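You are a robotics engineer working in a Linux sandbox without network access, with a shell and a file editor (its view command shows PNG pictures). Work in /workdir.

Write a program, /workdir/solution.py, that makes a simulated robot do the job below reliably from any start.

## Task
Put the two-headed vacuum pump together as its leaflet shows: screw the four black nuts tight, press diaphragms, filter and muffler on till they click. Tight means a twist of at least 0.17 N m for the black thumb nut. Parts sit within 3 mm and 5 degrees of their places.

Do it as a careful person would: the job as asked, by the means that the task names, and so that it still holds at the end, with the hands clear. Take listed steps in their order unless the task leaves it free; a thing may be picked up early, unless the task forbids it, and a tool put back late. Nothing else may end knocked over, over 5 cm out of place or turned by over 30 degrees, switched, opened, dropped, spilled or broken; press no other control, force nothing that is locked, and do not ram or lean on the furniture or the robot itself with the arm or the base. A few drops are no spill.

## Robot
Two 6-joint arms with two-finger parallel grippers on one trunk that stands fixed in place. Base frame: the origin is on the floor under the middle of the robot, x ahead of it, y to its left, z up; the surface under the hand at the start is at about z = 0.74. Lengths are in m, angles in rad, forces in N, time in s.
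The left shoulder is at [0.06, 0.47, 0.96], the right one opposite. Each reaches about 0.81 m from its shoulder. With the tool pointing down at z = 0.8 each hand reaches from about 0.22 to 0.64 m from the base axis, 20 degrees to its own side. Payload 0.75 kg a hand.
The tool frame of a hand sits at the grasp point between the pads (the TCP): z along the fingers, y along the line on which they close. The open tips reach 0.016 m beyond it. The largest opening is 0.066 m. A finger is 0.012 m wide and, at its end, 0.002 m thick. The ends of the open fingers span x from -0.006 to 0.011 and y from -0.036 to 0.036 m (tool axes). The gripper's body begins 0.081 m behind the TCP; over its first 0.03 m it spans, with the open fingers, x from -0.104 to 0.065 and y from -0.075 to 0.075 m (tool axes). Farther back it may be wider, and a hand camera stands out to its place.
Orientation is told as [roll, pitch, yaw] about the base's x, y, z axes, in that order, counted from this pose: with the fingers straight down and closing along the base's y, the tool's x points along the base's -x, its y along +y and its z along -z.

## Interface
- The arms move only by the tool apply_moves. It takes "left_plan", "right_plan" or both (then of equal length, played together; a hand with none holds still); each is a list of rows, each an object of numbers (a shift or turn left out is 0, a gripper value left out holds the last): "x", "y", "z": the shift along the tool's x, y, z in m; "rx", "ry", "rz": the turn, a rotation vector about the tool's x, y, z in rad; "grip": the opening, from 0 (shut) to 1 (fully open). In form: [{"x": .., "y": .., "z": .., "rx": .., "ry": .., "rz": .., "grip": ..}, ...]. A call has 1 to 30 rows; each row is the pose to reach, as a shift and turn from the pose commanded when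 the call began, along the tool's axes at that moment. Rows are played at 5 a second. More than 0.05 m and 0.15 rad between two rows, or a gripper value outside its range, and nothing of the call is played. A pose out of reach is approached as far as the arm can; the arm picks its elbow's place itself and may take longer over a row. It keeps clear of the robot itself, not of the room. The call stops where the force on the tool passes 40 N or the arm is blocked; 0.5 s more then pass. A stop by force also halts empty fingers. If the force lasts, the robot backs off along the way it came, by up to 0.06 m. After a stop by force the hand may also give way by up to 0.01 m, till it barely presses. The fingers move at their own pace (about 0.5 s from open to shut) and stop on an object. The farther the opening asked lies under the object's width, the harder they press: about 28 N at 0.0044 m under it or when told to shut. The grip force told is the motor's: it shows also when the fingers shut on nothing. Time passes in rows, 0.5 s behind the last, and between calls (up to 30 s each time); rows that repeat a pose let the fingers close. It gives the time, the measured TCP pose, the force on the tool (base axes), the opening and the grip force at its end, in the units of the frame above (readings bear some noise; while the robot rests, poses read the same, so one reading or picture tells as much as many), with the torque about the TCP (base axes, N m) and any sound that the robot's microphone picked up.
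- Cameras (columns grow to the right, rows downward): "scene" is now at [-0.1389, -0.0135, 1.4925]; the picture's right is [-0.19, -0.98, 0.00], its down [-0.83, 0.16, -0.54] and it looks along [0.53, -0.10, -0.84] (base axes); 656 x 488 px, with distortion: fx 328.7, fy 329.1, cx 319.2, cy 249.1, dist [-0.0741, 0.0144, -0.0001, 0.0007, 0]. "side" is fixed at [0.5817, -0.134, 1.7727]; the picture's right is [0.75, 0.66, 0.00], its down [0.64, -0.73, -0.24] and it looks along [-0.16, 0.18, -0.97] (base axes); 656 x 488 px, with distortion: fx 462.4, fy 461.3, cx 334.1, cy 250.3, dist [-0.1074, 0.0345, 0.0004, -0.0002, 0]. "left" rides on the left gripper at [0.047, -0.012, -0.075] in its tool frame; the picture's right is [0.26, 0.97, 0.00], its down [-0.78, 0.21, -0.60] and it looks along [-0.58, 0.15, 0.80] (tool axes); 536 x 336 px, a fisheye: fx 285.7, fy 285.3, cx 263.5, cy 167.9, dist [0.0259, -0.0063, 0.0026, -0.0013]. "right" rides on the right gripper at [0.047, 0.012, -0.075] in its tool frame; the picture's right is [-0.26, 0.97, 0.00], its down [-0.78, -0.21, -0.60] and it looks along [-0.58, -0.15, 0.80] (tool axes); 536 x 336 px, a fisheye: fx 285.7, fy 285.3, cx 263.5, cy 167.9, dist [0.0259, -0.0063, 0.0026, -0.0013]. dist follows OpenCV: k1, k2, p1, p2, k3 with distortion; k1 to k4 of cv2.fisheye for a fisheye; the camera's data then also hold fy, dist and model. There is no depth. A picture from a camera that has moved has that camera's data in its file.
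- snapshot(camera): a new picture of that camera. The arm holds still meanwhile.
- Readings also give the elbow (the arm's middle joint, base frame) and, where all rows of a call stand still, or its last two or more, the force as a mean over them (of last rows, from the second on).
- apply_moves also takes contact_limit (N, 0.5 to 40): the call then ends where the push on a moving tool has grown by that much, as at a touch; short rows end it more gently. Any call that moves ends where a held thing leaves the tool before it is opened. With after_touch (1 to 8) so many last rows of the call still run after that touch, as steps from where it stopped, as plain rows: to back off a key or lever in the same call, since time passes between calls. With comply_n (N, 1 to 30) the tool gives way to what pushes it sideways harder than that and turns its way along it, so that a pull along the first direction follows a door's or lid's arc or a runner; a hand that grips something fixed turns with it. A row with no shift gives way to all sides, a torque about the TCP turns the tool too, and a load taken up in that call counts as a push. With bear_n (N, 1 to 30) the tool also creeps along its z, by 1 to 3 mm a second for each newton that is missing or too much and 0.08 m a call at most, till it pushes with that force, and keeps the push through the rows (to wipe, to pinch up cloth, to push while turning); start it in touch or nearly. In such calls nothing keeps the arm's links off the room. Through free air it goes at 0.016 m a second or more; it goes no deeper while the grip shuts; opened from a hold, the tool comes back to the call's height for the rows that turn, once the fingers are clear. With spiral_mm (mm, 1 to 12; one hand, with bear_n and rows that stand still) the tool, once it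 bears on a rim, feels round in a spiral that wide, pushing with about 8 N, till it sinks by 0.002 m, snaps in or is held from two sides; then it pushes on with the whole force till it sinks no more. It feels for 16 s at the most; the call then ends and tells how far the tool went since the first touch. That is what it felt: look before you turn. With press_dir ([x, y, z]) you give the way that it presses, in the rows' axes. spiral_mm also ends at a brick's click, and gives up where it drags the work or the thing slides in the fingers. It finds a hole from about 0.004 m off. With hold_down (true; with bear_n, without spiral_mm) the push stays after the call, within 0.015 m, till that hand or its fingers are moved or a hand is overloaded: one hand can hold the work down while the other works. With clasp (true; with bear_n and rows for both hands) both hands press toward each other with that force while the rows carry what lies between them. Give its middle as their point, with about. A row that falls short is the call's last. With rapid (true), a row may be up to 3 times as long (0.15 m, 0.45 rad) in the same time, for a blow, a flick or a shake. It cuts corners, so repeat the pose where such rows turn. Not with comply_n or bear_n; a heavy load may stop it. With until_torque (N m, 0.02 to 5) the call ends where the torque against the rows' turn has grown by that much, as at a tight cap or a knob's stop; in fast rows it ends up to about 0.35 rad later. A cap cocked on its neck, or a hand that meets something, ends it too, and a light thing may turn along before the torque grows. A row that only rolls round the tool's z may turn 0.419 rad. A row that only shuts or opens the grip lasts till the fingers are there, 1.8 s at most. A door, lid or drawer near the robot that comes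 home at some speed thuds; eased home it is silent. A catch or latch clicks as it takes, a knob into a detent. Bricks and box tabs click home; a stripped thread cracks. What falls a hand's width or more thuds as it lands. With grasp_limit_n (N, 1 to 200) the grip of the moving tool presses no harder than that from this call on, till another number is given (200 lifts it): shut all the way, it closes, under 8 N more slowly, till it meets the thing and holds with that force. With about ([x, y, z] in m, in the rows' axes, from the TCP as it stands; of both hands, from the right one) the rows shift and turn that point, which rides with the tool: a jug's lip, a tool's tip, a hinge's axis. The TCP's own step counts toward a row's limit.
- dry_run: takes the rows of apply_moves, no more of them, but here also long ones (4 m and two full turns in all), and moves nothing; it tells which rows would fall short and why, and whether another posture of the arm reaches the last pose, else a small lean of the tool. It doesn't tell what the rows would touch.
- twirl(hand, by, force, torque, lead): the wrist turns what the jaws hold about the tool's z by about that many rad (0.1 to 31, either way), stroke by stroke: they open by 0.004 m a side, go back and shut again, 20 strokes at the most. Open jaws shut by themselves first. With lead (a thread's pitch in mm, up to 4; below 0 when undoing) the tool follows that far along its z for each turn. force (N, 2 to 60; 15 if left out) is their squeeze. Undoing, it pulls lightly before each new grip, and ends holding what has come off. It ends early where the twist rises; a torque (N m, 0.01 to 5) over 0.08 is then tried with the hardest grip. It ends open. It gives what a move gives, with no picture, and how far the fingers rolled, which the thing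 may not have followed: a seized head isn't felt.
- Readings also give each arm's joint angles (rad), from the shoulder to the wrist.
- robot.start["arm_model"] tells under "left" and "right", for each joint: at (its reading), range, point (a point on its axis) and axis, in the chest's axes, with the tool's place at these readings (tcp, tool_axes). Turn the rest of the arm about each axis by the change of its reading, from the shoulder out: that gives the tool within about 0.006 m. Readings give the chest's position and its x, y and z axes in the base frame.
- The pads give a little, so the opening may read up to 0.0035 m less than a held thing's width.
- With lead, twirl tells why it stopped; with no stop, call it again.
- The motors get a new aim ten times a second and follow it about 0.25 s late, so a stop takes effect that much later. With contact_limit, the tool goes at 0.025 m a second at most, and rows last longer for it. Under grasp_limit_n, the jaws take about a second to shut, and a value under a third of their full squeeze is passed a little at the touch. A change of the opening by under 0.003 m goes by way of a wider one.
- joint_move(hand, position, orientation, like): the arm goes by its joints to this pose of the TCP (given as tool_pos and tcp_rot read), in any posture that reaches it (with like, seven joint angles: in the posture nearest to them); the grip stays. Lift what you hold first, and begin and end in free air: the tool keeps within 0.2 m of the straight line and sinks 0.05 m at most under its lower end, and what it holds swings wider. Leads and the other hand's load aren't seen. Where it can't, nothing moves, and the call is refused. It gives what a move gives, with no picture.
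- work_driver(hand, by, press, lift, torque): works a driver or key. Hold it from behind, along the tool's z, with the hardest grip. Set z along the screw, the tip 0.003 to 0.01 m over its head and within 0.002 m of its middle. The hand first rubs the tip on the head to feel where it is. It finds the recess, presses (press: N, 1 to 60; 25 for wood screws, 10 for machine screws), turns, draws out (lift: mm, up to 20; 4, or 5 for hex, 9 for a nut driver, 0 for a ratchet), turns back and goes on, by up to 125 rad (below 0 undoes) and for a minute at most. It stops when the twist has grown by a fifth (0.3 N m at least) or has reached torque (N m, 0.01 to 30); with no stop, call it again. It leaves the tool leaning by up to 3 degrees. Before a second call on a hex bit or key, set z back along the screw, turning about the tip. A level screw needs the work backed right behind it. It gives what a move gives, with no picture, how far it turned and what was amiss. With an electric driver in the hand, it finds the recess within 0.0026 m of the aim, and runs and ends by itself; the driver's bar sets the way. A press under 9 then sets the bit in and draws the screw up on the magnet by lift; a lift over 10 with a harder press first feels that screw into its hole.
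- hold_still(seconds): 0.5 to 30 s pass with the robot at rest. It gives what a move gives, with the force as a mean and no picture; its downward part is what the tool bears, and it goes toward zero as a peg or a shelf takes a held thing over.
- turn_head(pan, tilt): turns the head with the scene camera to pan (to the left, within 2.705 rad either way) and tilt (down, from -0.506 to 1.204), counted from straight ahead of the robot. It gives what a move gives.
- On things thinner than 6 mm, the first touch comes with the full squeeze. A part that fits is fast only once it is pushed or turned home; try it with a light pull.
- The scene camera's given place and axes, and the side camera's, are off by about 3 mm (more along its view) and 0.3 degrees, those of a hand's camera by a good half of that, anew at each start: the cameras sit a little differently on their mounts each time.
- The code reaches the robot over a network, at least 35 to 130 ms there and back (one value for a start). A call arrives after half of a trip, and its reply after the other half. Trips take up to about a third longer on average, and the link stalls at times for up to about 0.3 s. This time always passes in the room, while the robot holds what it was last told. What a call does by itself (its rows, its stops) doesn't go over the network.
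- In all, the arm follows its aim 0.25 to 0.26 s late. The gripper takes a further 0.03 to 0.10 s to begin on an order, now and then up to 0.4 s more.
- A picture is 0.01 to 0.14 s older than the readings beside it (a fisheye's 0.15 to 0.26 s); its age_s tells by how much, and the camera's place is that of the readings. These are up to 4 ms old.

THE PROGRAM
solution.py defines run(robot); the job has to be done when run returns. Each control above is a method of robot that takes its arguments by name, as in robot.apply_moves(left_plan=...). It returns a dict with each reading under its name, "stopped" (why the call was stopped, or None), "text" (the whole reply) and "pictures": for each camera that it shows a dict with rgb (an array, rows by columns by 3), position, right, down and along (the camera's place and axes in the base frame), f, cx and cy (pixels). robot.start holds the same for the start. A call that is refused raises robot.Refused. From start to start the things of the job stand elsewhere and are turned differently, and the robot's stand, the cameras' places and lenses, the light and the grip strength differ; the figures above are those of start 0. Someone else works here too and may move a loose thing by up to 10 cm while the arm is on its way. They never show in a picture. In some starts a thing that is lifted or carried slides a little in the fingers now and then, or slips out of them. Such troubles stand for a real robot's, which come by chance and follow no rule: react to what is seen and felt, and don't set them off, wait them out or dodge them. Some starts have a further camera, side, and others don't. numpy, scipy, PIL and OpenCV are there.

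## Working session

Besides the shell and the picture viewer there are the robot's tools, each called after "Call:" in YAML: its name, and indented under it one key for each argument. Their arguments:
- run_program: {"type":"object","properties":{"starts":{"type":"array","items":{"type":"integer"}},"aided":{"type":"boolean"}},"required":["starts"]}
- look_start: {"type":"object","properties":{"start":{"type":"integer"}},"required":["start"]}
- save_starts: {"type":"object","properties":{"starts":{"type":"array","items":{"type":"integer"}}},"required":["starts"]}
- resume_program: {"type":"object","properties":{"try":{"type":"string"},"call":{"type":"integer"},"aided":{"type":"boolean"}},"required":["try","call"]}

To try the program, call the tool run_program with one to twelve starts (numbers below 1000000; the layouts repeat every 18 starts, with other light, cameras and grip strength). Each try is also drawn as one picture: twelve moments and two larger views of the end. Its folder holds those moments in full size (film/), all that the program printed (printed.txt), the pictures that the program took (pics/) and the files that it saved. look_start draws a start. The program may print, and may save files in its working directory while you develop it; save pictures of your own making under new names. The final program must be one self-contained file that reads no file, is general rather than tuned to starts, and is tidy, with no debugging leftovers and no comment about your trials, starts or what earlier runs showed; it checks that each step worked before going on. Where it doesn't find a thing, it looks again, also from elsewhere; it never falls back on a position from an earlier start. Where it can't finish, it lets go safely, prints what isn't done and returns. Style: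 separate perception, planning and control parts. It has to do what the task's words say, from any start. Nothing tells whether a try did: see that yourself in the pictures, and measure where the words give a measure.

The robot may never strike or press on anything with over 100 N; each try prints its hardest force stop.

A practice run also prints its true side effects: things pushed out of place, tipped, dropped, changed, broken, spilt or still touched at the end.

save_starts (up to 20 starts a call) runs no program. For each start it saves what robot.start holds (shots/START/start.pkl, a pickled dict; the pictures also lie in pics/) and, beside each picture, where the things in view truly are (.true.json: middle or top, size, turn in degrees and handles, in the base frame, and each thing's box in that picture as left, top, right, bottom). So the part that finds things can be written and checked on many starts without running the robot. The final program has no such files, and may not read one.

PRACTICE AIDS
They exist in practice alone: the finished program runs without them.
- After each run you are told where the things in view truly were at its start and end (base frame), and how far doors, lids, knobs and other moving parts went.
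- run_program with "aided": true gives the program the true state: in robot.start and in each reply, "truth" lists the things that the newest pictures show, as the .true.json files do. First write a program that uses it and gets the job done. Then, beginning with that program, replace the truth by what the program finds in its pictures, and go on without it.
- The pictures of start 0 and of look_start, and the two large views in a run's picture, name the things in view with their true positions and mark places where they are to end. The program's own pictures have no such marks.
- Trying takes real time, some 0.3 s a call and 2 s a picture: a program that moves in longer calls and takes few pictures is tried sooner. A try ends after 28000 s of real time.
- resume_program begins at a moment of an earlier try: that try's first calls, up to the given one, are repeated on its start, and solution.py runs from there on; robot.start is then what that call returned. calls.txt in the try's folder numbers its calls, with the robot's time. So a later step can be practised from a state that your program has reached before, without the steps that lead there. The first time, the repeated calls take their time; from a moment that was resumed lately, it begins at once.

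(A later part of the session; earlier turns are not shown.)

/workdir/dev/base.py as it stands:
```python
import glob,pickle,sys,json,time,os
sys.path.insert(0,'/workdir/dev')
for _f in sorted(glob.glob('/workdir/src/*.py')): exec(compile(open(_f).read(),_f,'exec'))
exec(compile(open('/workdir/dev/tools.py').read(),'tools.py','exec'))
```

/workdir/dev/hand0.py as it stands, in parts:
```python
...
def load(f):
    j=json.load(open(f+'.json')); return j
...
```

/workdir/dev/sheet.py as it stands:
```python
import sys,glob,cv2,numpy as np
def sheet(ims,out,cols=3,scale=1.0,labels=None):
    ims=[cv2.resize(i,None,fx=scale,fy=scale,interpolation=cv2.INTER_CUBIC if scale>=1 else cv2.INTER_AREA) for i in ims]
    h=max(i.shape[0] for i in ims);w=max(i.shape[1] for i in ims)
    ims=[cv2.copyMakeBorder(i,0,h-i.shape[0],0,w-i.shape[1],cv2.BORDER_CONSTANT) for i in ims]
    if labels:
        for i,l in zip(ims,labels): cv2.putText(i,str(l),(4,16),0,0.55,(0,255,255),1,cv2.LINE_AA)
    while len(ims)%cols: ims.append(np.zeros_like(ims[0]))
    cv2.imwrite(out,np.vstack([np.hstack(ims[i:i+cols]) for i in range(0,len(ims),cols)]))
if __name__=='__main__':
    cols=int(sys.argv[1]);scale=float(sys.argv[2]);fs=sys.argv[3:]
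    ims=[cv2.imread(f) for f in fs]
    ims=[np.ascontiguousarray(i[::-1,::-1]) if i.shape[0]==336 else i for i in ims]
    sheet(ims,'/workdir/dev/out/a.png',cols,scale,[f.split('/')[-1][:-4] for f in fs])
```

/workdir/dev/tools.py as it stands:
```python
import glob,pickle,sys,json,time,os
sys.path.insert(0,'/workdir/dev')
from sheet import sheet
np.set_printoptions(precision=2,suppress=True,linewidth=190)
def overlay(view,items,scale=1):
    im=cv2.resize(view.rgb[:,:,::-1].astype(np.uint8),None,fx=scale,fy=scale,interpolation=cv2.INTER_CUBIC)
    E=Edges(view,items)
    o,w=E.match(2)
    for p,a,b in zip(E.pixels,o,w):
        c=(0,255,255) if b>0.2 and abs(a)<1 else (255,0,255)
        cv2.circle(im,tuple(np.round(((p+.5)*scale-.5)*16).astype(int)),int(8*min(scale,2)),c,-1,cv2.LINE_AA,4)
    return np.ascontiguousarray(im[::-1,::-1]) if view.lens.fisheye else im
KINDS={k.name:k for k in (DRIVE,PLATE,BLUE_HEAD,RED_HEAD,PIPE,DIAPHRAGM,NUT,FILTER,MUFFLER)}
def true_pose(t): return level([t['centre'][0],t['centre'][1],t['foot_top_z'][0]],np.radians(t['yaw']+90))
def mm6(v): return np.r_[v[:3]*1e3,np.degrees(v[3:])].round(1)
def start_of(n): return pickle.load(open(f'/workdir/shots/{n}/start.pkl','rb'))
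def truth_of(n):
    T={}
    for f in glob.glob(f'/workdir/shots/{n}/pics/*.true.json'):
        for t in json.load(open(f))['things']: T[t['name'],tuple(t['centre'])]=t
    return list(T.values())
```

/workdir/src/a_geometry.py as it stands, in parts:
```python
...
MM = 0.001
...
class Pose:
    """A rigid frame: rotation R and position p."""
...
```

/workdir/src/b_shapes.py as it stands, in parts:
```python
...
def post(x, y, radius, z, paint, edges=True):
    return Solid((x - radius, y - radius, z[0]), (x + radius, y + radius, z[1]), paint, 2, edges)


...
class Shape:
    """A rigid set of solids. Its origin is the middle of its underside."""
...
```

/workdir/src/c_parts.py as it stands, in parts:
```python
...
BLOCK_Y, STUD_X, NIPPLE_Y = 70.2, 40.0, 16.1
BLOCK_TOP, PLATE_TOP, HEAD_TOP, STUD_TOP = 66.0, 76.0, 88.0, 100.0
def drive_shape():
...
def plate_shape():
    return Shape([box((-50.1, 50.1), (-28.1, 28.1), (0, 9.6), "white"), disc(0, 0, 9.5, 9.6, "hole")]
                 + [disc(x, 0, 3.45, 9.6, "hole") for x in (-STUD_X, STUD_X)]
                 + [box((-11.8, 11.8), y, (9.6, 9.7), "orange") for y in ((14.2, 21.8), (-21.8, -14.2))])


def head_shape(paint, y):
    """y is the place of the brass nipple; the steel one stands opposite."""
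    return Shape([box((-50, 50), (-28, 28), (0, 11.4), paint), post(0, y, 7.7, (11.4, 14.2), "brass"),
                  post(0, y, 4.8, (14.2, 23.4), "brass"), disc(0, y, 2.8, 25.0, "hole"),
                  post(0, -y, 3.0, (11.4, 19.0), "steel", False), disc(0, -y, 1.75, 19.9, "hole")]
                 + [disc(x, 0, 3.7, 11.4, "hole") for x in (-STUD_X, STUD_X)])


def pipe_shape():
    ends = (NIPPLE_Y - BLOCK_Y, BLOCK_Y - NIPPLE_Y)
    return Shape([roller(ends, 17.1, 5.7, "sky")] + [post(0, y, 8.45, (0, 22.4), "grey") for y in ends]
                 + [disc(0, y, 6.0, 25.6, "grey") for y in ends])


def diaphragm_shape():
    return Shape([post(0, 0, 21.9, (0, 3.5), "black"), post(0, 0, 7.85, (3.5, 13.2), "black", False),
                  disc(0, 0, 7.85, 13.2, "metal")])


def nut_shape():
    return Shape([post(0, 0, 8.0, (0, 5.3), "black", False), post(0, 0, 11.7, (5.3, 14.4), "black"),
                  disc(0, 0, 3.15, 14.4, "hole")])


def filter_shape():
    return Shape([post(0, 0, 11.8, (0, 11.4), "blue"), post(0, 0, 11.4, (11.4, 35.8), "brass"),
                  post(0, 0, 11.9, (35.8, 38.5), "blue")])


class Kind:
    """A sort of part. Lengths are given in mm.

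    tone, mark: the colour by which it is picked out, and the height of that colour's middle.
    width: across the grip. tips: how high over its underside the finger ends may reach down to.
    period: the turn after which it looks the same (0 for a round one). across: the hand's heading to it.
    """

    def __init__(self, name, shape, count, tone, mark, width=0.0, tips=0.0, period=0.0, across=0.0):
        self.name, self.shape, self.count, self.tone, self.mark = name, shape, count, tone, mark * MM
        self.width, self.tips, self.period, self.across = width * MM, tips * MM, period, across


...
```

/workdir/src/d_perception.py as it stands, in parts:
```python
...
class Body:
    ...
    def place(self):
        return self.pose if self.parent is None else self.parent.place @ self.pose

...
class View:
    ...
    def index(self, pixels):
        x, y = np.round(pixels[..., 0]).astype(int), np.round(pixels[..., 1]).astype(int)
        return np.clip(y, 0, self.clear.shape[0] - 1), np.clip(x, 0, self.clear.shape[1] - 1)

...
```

View /workdir/start0/pics/000_scene.png

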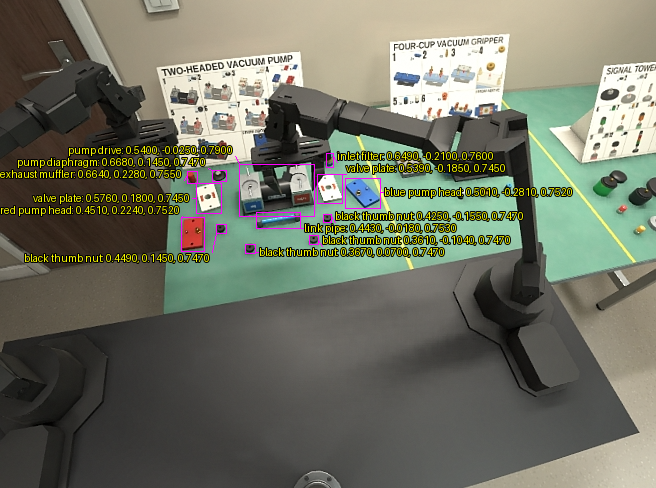

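```bash
cd /workdir; cat dev/det.py dev/plan1.py dev/x5.py; ls runs; ls runs/011_start0; ls shots; cat > dev/lay.py <<'E'
exec(open('/workdir/dev/base.py').read())
for n in range(18):
    T=truth_of(n)
    print(n,' '.join(f"{t['name'].split()[0][:3]}{t['name'].split()[-1][:2]}({t['centre'][0]*1e3:.0f},{t['centre'][1]*1e3:.0f},{t['yaw']+90:.0f})" for t in sorted(T,key=lambda t:t['name']) if t['name'] in KINDS))
print(set(t['name'] for n in range(18) for t in truth_of(n)))
E
python3 dev/lay.py
```

```text
from base import *
def report(tag,view,T,items):
    s=''
    for it in items:
        c=[t for t in T if t.kind is it.kind]; t=min(c,key=lambda t:np.linalg.norm(t.pose.p-it.pose.p)); d=np.linalg.norm(t.pose.p-it.pose.p)*1e3
        a=np.degrees(wrap(t.pose.yaw-it.pose.yaw,it.kind.period)) if it.kind.period else 0
        l=Likeness(view,it,items)
        s+=f" {it.kind.name.split()[-1][:4]}{d:.0f}/{a:.0f}[{l.inside:.2f} {l.around:.2f}]"+('!!!!!' if d>16 or abs(a)>8 else '')
    miss=[]
    for t in T:
        if not any(i.kind is t.kind and np.linalg.norm(t.pose.p-i.pose.p)<.015 for i in items):
            l=Likeness(view,t,T)
            if l.seen>.8: miss.append(f'{t.kind.name}(seen {l.seen:.2f} in {l.inside:.2f} ar {l.around:.2f})')
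    print(tag,len(items),s if len(sys.argv)>1 or '!!' in s else '','MISSED',miss,flush=True)
def findall(v,items):
    near=lambda p:abs(p[1]+.025)<.42 and .2<p[0]<.85
    strange=unexplained(v,items)
    for kind in (DRIVE,)+PARTS:
        while sum(i.kind is kind for i in items)<kind.count:
            it=detect(v,kind,[p for p in guesses(v,kind,strange) if near(p.p)],items)
            if not it: break
            items.append(it); strange=unexplained(v,items)
    return items
for n in range(18):
    T=[Item(KINDS[t['name']],true_pose(t)) for t in truth_of(n) if t['name'] in KINDS]
    p=start_of(n)['pictures']['scene']; v=View(p,Camera(p,camera_pose(p))); t0=time.time()
    report(f'start{n} scene',v,T,findall(v,[]))
for n in(0,9,10,13):
    S=pickle.load(open(f'../runs/011_start{n}/survey.pkl','rb')); st=start_of(n)
    T=[Item(KINDS[t['name']],true_pose(t)) for t in truth_of(n) if t['name'] in KINDS]
    for i,e in enumerate(S):
        t0=time.time()
        if e[0]=='scene': v=View(e[1],Camera(e[1],camera_pose(e[1]))); items=[]
        else:
            m=find_mount([st['pictures'][e[0]],e[1]],Pose(e[3],e[4]),.066)
            v=View(e[1],Camera(st['pictures'][e[0]],Pose(e[5],e[6])),finger_mask(Lens(e[1]),m,e[2],(336,536),3)); items=[t for t in T if t.kind is DRIVE]
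        report(f'{n} {i} {e[0]}',v,T,findall(v,items)); 
    print(time.time()-t0)
from base import *
def clear(tool,opening,obst):
    finger = FINGER + [0, opening / 2, 0]
    P=tool(np.vstack([finger, finger * [1, -1, 1],HAND_BODY]))
    return min([tool(HAND_BODY)[:,2].min()-.74]+[it.shape.distance(it.place.inv(P)).min() for it in obst if np.linalg.norm(it.pose.p-tool.p)<.3])
for n in range(18):
    st=start_of(n); M={h:ArmModel(st,h) for h in('left','right')}
    items=[Item(KINDS[t['name']],true_pose(t)) for t in truth_of(n) if t['name'] in KINDS]
    for it in [i for i in items if i.kind is PLATE and abs(i.pose.p[1]+.025)<0.18]:
        sg=np.sign(it.pose.p[1]+0.025); h='left' if sg>0 else 'right'
        D=[i for i in items if i.kind is DRIVE]
        s=''
        for slide in(0,-15,-30):
            s+=' | '+' '.join('%4.1f'%(1e3*clear(it.pose@level([slide*MM,0,0])@grip_pose(PLATE,np.radians(t),0),0.063,D)) for t in(0,12,20,28,40))
        print(n,h[0],it.pose.p[:2].round(3).tolist(),round(np.degrees(it.pose.yaw)),s)
    for it in [i for i in items if i.kind is DIAPHRAGM and abs(i.pose.p[1]+.025)<0.14]:
        sg=np.sign(it.pose.p[1]+0.025); h='left' if sg>0 else 'right'; ob=[i for i in items if i is not it]
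        out=[]
        for lim in(0.58,0.59,0.6):
          for rolls in((0,),(-15,0,15)):
            best=(-1,)
            for t in range(24,60,4):
                for a in range(20,101,8):
                  for r in rolls:
                    g=grip_pose(DIAPHRAGM,np.radians(t),0); g=g.swung(g([0,0,.01]),g.R[:,2]*np.radians(r))
                    tool=level(it.pose.p,-sg*np.radians(a))@g
                    if M[h].stretch(tool)<lim: best=max(best,(round(1e3*clear(tool,0.024,ob),1).item(),t,a,r))
            out.append(best)
        print('    diaphragm',n,h[0],it.pose.p[:2].round(3).tolist(),out)

def run(robot):
    robot=Spy(robot); job=Job(robot); VERBOSE[0]=0
    T=robot.start['truth']; truth_items(job,T['things'] if isinstance(T,dict) else T)
    L,R=job.arms['left'],job.arms['right']
    out=[]
    job.park(L); job.park(R)
    for arm in (L,R):
        s=np.sign(arm.model.shoulder[1])
        job.travel(arm,Pose((0.31,s*0.2,0.86),about_z(-s*1.2)@turn([0,0.35,0])@TOOL_DOWN))
        for w in (0.066,0.05,0.035,0.02,0.008,0.0):
            arm.grip(w); robot.hold_still(seconds=0.5)
            out.append((arm.side,robot.snapshot(camera=arm.side)['pictures'][arm.side],arm.opening))
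        job.park(arm)
    pickle.dump(out,open('fingers.pkl','wb'))
002_start0
003_start0
004_start0
005_start0
006_start0
006_start1
006_start2
007_start0
008_start12
009_start2
010_start12
011_start0
011_start10
011_start13
011_start9
012_start12
012_start6
calls.txt
film
film.png
pics
printed.txt
solution.py
survey.pkl
v000.png
v001.png
v002.png
v003.png
v004.png
v005.png
v006.png
v007.png
v008.png
v009.png
0
1
10
11
12
13
14
15
16
17
2
3
4
5
6
7
8
9
0 blanu(367,70,-24) blanu(449,145,33) blanu(361,-104,13) blanu(425,-155,0) bluhe(501,-281,21) exhmu(664,228,32) inlfi(649,-210,-14) linpi(443,-18,0) pumdi(668,145,0) pumdi(662,-94,-26) pumdr(540,-25,0) redhe(451,224,-2) valpl(576,180,10) valpl(539,-185,3)
1 blanu(366,68,-8) blanu(439,155,-9) blanu(353,-56,-6) blanu(325,-123,1) bluhe(510,-309,-13) exhmu(625,212,6) inlfi(616,-333,-28) linpi(405,-34,6) pumdi(668,112,16) pumdi(650,-146,-19) pumdr(540,-25,0) redhe(534,237,8) valpl(532,132,-2) valpl(535,-211,20)
2 blanu(416,98,-16) blanu(327,85,5) blanu(350,-19,-37) blanu(416,-230,-33) bluhe(536,-295,38) exhmu(699,257,-26) inlfi(621,-306,-1) linpi(419,-5,17) pumdi(659,138,24) pumdi(658,-210,-19) pumdr(540,-25,0) redhe(555,225,-12) valpl(562,126,3) valpl(559,-192,-6)
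3 blanu(478,141,19) blanu(376,107,-33) blanu(444,-98,20) blanu(360,-140,-30) bluhe(511,-325,-13) exhmu(632,251,6) inlfi(630,-326,-21) linpi(389,-8,12) pumdi(661,103,-10) pumdi(662,-206,12) pumdr(540,-25,0) redhe(455,220,4) valpl(566,133,5) valpl(548,-225,-14)
4 blanu(347,34,17) blanu(467,116,21) blanu(436,-118,3) blanu(377,-131,-26) bluhe(543,-278,17) exhmu(681,259,9) inlfi(639,-254,22) linpi(418,-15,21) pumdi(669,166,5) pumdi(659,-143,-6) pumdr(540,-25,0) redhe(438,229,4) valpl(570,174,-16) valpl(560,-182,2)
5 blanu(372,85,31) blanu(430,108,3) blanu(347,-22,-23) blanu(372,-153,-21) bluhe(433,-279,10) exhmu(668,212,1) inlfi(549,-344,3) linpi(421,-41,-9) pumdi(628,142,3) pumdi(578,-283,-17) pumdr(540,-25,0) redhe(535,225,-12) valpl(536,140,5) valpl(527,-176,-2)
6 blanu(381,47,12) blanu(366,115,27) blanu(378,-32,-20) blanu(368,-106,-6) bluhe(494,-296,-23) exhmu(669,203,31) inlfi(608,-277,-9) linpi(431,-10,3) pumdi(607,218,0) pumdi(668,-195,0) pumdr(540,-25,0) redhe(511,237,-16) valpl(561,147,-3) valpl(581,-201,1)
7 blanu(393,113,15) blanu(446,192,5) blanu(375,-139,-12) blanu(409,-217,4) bluhe(550,-310,6) exhmu(690,221,12) inlfi(757,-264,-1) linpi(403,-24,-24) pumdi(665,137,8) pumdi(669,-218,6) pumdr(540,-25,0) redhe(559,242,-7) valpl(537,142,-13) valpl(559,-200,-17)
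8 blanu(365,61,17) blanu(433,162,-23) blanu(349,-68,-15) blanu(412,-219,32) bluhe(535,-285,29) exhmu(675,237,-20) inlfi(639,-272,-16) linpi(391,-61,-2) pumdi(633,100,-3) pumdi(663,-191,-2) pumdr(540,-25,0) redhe(563,238,2) valpl(538,134,8) valpl(556,-192,1)
9 blanu(437,89,1) blanu(351,84,-14) blanu(417,-122,4) blanu(408,-197,4) bluhe(520,-281,1) exhmu(684,234,-20) inlfi(630,-180,15) linpi(394,-23,21) pumdi(646,119,-26) pumdi(649,-104,14) pumdr(540,-25,0) redhe(460,230,4) valpl(550,146,5) valpl(522,-196,12)
10 blanu(377,88,-5) blanu(308,10,38) blanu(364,-28,-22) blanu(411,-232,-16) bluhe(580,-322,-31) exhmu(632,268,8) inlfi(735,-266,-5) linpi(434,-31,22) pumdi(655,157,-8) pumdi(648,-97,-6) pumdr(540,-25,0) redhe(531,235,11) valpl(550,144,2) valpl(525,-192,3)
11 blanu(429,92,2) blanu(410,182,9) blanu(359,-107,2) blanu(442,-154,-1) bluhe(573,-281,-13) exhmu(719,231,7) inlfi(693,-308,-8) linpi(413,-10,-14) pumdi(665,102,7) pumdi(668,-164,-14) pumdr(540,-25,0) redhe(564,236,-13) valpl(529,131,-5) valpl(568,-178,1)
12 blanu(341,-16,-25) blanu(439,68,-3) blanu(395,-126,30) blanu(306,-64,26) bluhe(507,-283,-8) exhmu(664,254,14) inlfi(606,-307,-32) linpi(443,-40,2) pumdi(640,161,-4) pumdi(670,-189,8) pumdr(540,-25,0) redhe(570,243,9) valpl(542,153,-10) valpl(519,-201,4)
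13 blanu(339,-27,10) blanu(326,66,-16) blanu(384,-145,-15) blanu(363,-84,6) bluhe(543,-291,-30) exhmu(695,259,-3) inlfi(662,-223,4) linpi(442,-18,15) pumdi(642,139,16) pumdi(633,-103,-2) pumdr(540,-25,0) redhe(574,224,-12) valpl(531,134,2) valpl(552,-192,7)
14 blanu(371,22,-26) blanu(447,135,-10) blanu(369,-91,-17) blanu(422,-187,36) bluhe(464,-285,22) exhmu(677,186,-3) inlfi(698,-297,4) linpi(443,-35,-2) pumdi(655,100,28) pumdi(636,-130,-7) pumdr(540,-25,0) redhe(465,248,-5) valpl(545,137,8) valpl(526,-190,8)
15 blanu(391,90,-30) blanu(346,108,-4) blanu(400,-112,-28) blanu(460,-236,18) bluhe(557,-310,7) exhmu(682,251,-23) inlfi(641,-325,-3) linpi(415,-17,8) pumdi(665,139,4) pumdi(661,-162,-22) pumdr(540,-25,0) redhe(573,244,10) valpl(566,152,-3) valpl(548,-200,-22)
16 blanu(476,143,-10) blanu(358,89,-31) blanu(358,-61,2) blanu(413,-153,-30) bluhe(547,-283,-1) exhmu(613,262,9) inlfi(633,-310,26) linpi(431,-29,23) pumdi(636,70,11) pumdi(666,-200,0) pumdr(540,-25,0) redhe(472,253,-1) valpl(560,151,3) valpl(525,-181,-7)
17 blanu(486,118,13) blanu(342,101,26) blanu(382,-138,14) blanu(384,-53,27) bluhe(479,-288,-14) exhmu(667,173,13) inlfi(583,-325,-24) linpi(439,-14,4) pumdi(674,103,5) pumdi(658,-180,14) pumdr(540,-25,0) redhe(566,234,-21) valpl(578,137,-3) valpl(541,-185,-9)
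{'valve plate', 'pump diaphragm', 'link pipe', 'blue pump head', 'red pump head', 'black thumb nut', 'inlet filter', 'pump drive', 'exhaust muffler'}
```

```bash
cd /workdir; cp -r src src_old1
python3 - <<'E'
import re
s=open('src/c_parts.py').read()
i=s.index('class Kind:')
s=s[:i]+'''class Hold:
    """A way to grip a part. Lengths are given in mm.

    width: between the pads. play: how much wider the fingers open. tips: how high over the part's underside their
    ends stay. aside: the grip's middle, along the part's y. along: the hand's heading to the part; None for any.
    """

    def __init__(self, width, tips, along=None, aside=0.0, play=12.0):
        self.width, self.tips, self.aside, self.opening = width * MM, tips * MM, aside * MM, (width + play) * MM
        self.headings = np.radians(np.arange(0, 360, 12)) if along is None else np.array([along, along + np.pi])


class Kind:
    """A sort of part.

    tone, mark: the colour by which it is picked out, and the height of that colour's middle in mm.
    period: the turn after which it looks the same (0 for a round one).
    holds: the first is the one to fit it with; the others serve to fetch it from a tight place.
    """

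    def __init__(self, name, shape, count, tone, mark, period, holds=()):
        self.name, self.shape, self.count, self.tone, self.mark = name, shape, count, tone, mark * MM
        self.period, self.holds = period, holds


ACROSS = Hold(56, 2.0, 0.0, play=10)
BY_RIM = [Hold(21, 3.0, 0.0, aside, 10) for aside in (17.5, -17.5)]
DRIVE = Kind("pump drive", drive_shape(), 1, "red", 32.6, 2 * np.pi)
DIAPHRAGM = Kind("pump diaphragm", diaphragm_shape(), 2, "dark", 2, 0, [Hold(15.7, 5.0, play=9)])
PLATE = Kind("valve plate", plate_shape(), 2, "light", 9, np.pi, [ACROSS] + BY_RIM)
BLUE_HEAD = Kind("blue pump head", head_shape("blue", NIPPLE_Y), 1, "blue", 7, 2 * np.pi,
                 [ACROSS, Hold(9.6, 15.5, aside=NIPPLE_Y)])
RED_HEAD = Kind("red pump head", head_shape("red", -NIPPLE_Y), 1, "red", 7, 2 * np.pi,
                [ACROSS, Hold(9.6, 15.5, aside=-NIPPLE_Y)])
NUT = Kind("black thumb nut", nut_shape(), 4, "dark", 9, 0, [Hold(23.5, 3.5, play=10)])
PIPE = Kind("link pipe", pipe_shape(), 1, "sky", 17, np.pi, [Hold(11.4, 8.0, np.pi / 2)])
FILTER = Kind("inlet filter", filter_shape(), 1, "blue", 38, 0, [Hold(23.0, 20.0)])
MUFFLER = Kind("exhaust muffler", Shape([post(0, 0, 10.1, (0, 29.7), "red")]), 1, "red", 15, 0, [Hold(20.3, 13.0)])
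PARTS = (PLATE, BLUE_HEAD, RED_HEAD, PIPE, DIAPHRAGM, FILTER, MUFFLER, NUT)


class Seat:
    """A part's place on the drive. Lengths are given in mm.

    mouth: the height at which it first meets what guides it. way: whether it is laid, clicked or screwed on.
    """

    def __init__(self, name, kind, at, mouth, way="laid"):
        self.name, self.kind, self.way = name, kind, way
        self.pose, self.mouth = Pose(np.array(at) * MM), (mouth - at[2]) * MM


SEATS = (Seat("left diaphragm", DIAPHRAGM, (0, BLOCK_Y, 61.5), 68, "clicked"),
         Seat("right diaphragm", DIAPHRAGM, (0, -BLOCK_Y, 61.5), 68, "clicked"),
         Seat("right valve plate", PLATE, (0, -BLOCK_Y, BLOCK_TOP), STUD_TOP),
         Seat("left valve plate", PLATE, (0, BLOCK_Y, BLOCK_TOP), STUD_TOP),
         Seat("red head", RED_HEAD, (0, -BLOCK_Y, PLATE_TOP), STUD_TOP),
         Seat("blue head", BLUE_HEAD, (0, BLOCK_Y, PLATE_TOP), STUD_TOP),
         Seat("far left nut", NUT, (STUD_X, BLOCK_Y, HEAD_TOP), STUD_TOP, "screwed"),
         Seat("near left nut", NUT, (-STUD_X, BLOCK_Y, HEAD_TOP), STUD_TOP, "screwed"),
         Seat("far right nut", NUT, (STUD_X, -BLOCK_Y, HEAD_TOP), STUD_TOP, "screwed"),
         Seat("near right nut", NUT, (-STUD_X, -BLOCK_Y, HEAD_TOP), STUD_TOP, "screwed"),
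         Seat("link pipe", PIPE, (0, 0, HEAD_TOP), 96),
         Seat("inlet filter", FILTER, (0, BLOCK_Y + NIPPLE_Y, 90.2), 101, "clicked"),
         Seat("exhaust muffler", MUFFLER, (0, -BLOCK_Y - NIPPLE_Y, 90.2), 101, "clicked"))
'''
open('src/c_parts.py','w').write(s)
E
ls runs/002_start0/pics runs/003_start0/pics | head -40; ls dev/out; head -20 runs/012_start12/calls.txt | cut -c1-200
```

```text
a.png
all0.png
all1.png
b.png
1 2.4 s apply_moves
2 3.2 s joint_move
3 6.2 s apply_moves
4 7.0 s joint_move
5 10.5 s apply_moves
6 11.7 s apply_moves
7 12.5 s apply_moves
8 13.6 s hold_still
9 13.6 s snapshot
10 14.6 s apply_moves
11 15.7 s hold_still
12 15.7 s snapshot
13 16.7 s apply_moves
14 17.8 s hold_still
15 17.9 s snapshot
16 18.8 s apply_moves
17 19.9 s hold_still
18 20.0 s snapshot
19 20.9 s apply_moves
20 22.0 s hold_stillls: cannot access 'runs/002_start0/pics': No such file or directory
ls: cannot access 'runs/003_start0/pics': No such file or directory
```

```bash
cd /workdir; ls runs/*/ | head -120 | tr '\n' ' '; python3 - <<'E'
import cv2
im=cv2.imread('/workdir/runs/011_start0/v006.png'); print(im.shape)
E
python3 dev/sheet.py 3 0.55 runs/011_start0/v00[0-8].png
```

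```text
runs/002_start0/: calls.txt film.png printed.txt solution.py  runs/003_start0/: calls.txt film.png log.pkl printed.txt solution.py  runs/004_start0/: calls.txt film.png log.pkl printed.txt solution.py  runs/005_start0/: calls.txt film.png log.pkl printed.txt solution.py  runs/006_start0/: calls.txt film.png log.pkl printed.txt solution.py  runs/006_start1/: calls.txt film.png log.pkl printed.txt solution.py  runs/006_start2/: calls.txt film.png log.pkl printed.txt solution.py  runs/007_start0/: calls.txt film.png printed.txt solution.py  runs/008_start12/: calls.txt film.png lags.pkl printed.txt solution.py v000.png v001.png v002.png v003.png v004.png v005.png v006.png v007.png v008.png v009.png v010.png v011.png v012.png v013.png v014.png v015.png v016.png v017.png v018.png v019.png v020.png v021.png v022.png v023.png v024.png v025.png v026.png v027.png v028.png v029.png  runs/009_start2/: calls.txt film.png printed.txt solution.py  runs/010_start12/: calls.txt film.png lags.pkl printed.txt solution.py v000.png v001.png v002.png v003.png v004.png v005.png v006.png v007.png v008.png v009.png v010.png v011.png v012.png v013.png v014.png v015.png v016.png (504, 804, 3)
```

View /workdir/dev/out/a.png

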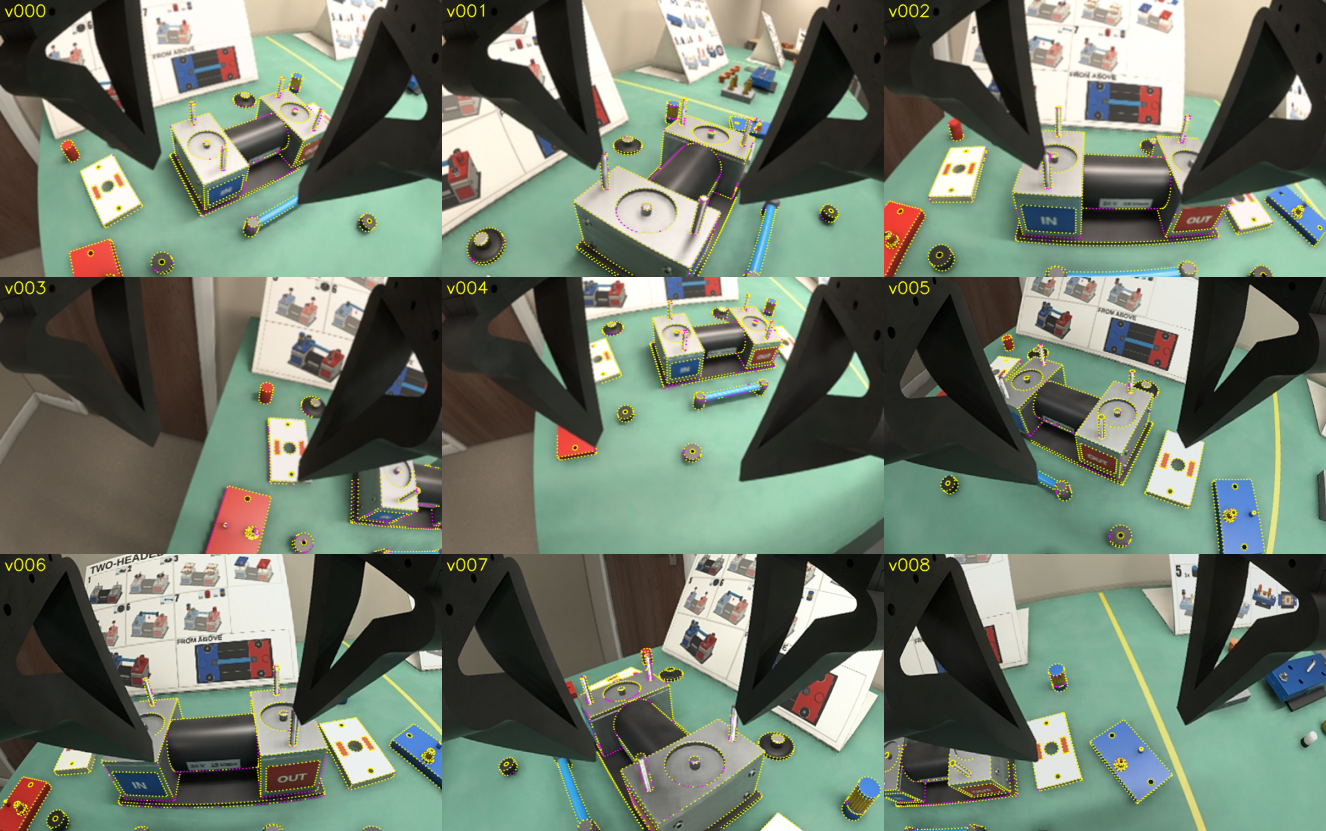

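```bash
cd /workdir; cat > dev/leaf.py <<'E'
from base import *
best=[]
for n in range(18):
    p=start_of(n)['pictures']['scene']; best.append(p['rgb'])
S=pickle.load(open('../runs/011_start9/survey.pkl','rb'))
ims=[]
for e in S:
    if e[0]=='scene': ims.append(e[1]['rgb'])
    else: ims.append(e[1]['rgb'][::-1,::-1])
for i,im in enumerate(ims): cv2.imwrite(f'/tmp/l{i}.png',np.ascontiguousarray(im[:,:,::-1])); print(i,S[i][0],im.shape)
E
cd dev; python3 leaf.py; cd ..; python3 dev/sheet.py 4 0.6 /tmp/l?.png /tmp/l10.png
```

```text
0 scene (488, 656, 3)
1 left (336, 536, 3)
2 left (336, 536, 3)
3 left (336, 536, 3)
4 left (336, 536, 3)
5 left (336, 536, 3)
6 right (336, 536, 3)
7 right (336, 536, 3)
8 right (336, 536, 3)
9 right (336, 536, 3)
10 right (336, 536, 3)
```

View /workdir/dev/out/a.png

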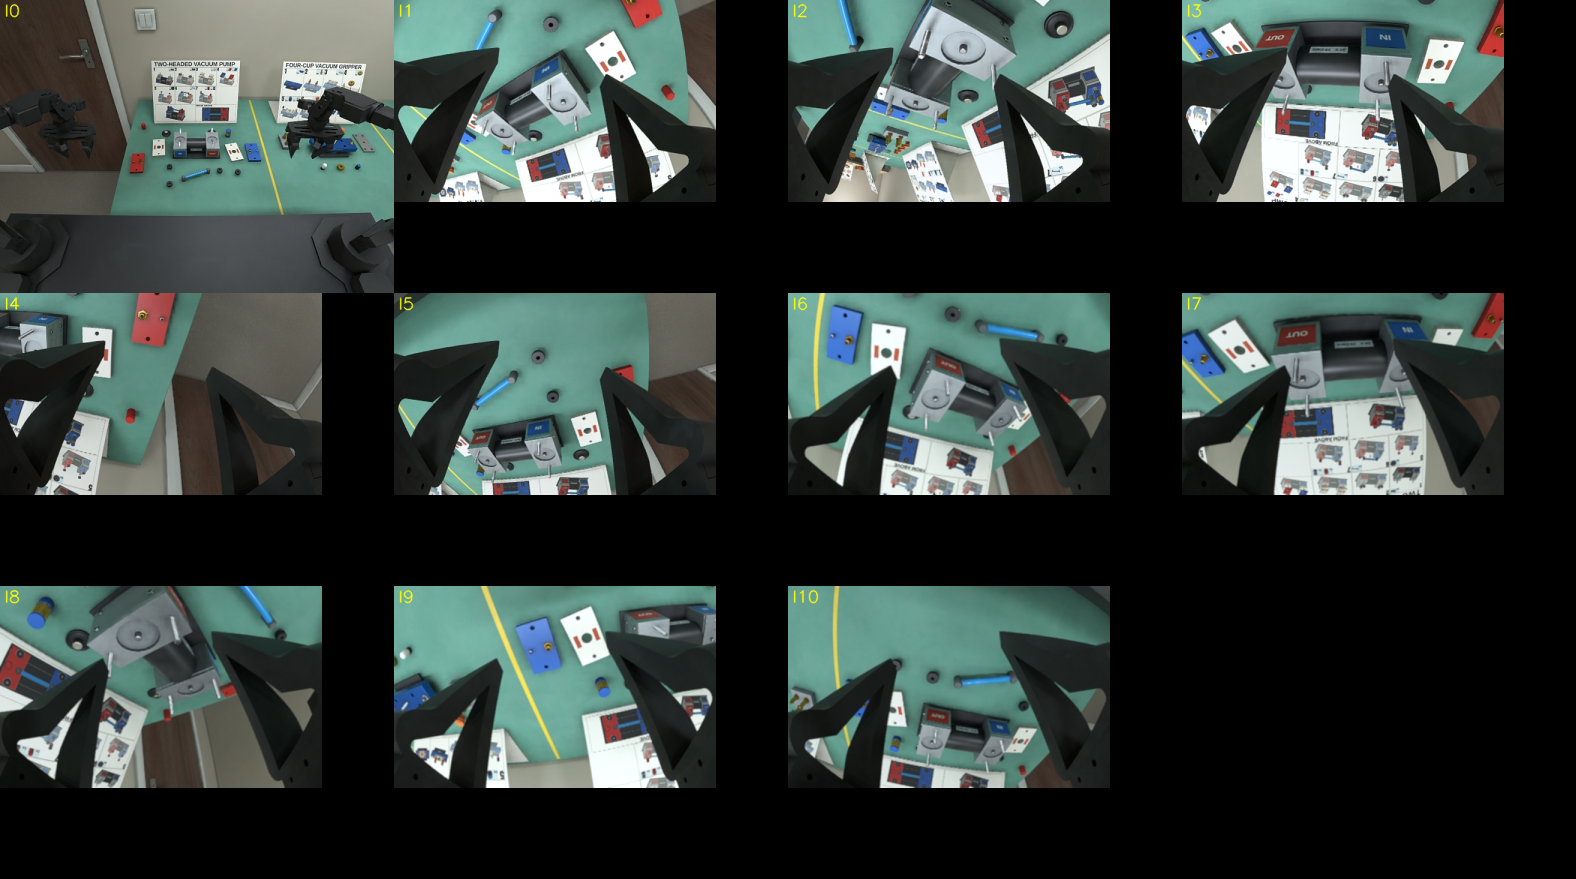

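```bash
cd /workdir; python3 - <<'E'
import cv2,numpy as np
a=cv2.imread('/tmp/l3.png')[::-1,::-1][0:170,150:420]; b=cv2.imread('/tmp/l7.png')[::-1,::-1][0:170,150:420]
c=cv2.imread('/tmp/l0.png')[95:215,245:405]
o=np.hstack([cv2.resize(np.ascontiguousarray(x),(int(x.shape[1]*420/x.shape[0]),420),interpolation=cv2.INTER_CUBIC) for x in (a,c)])
cv2.imwrite('dev/out/a.png',o)
E
```

```text
(no output)
```

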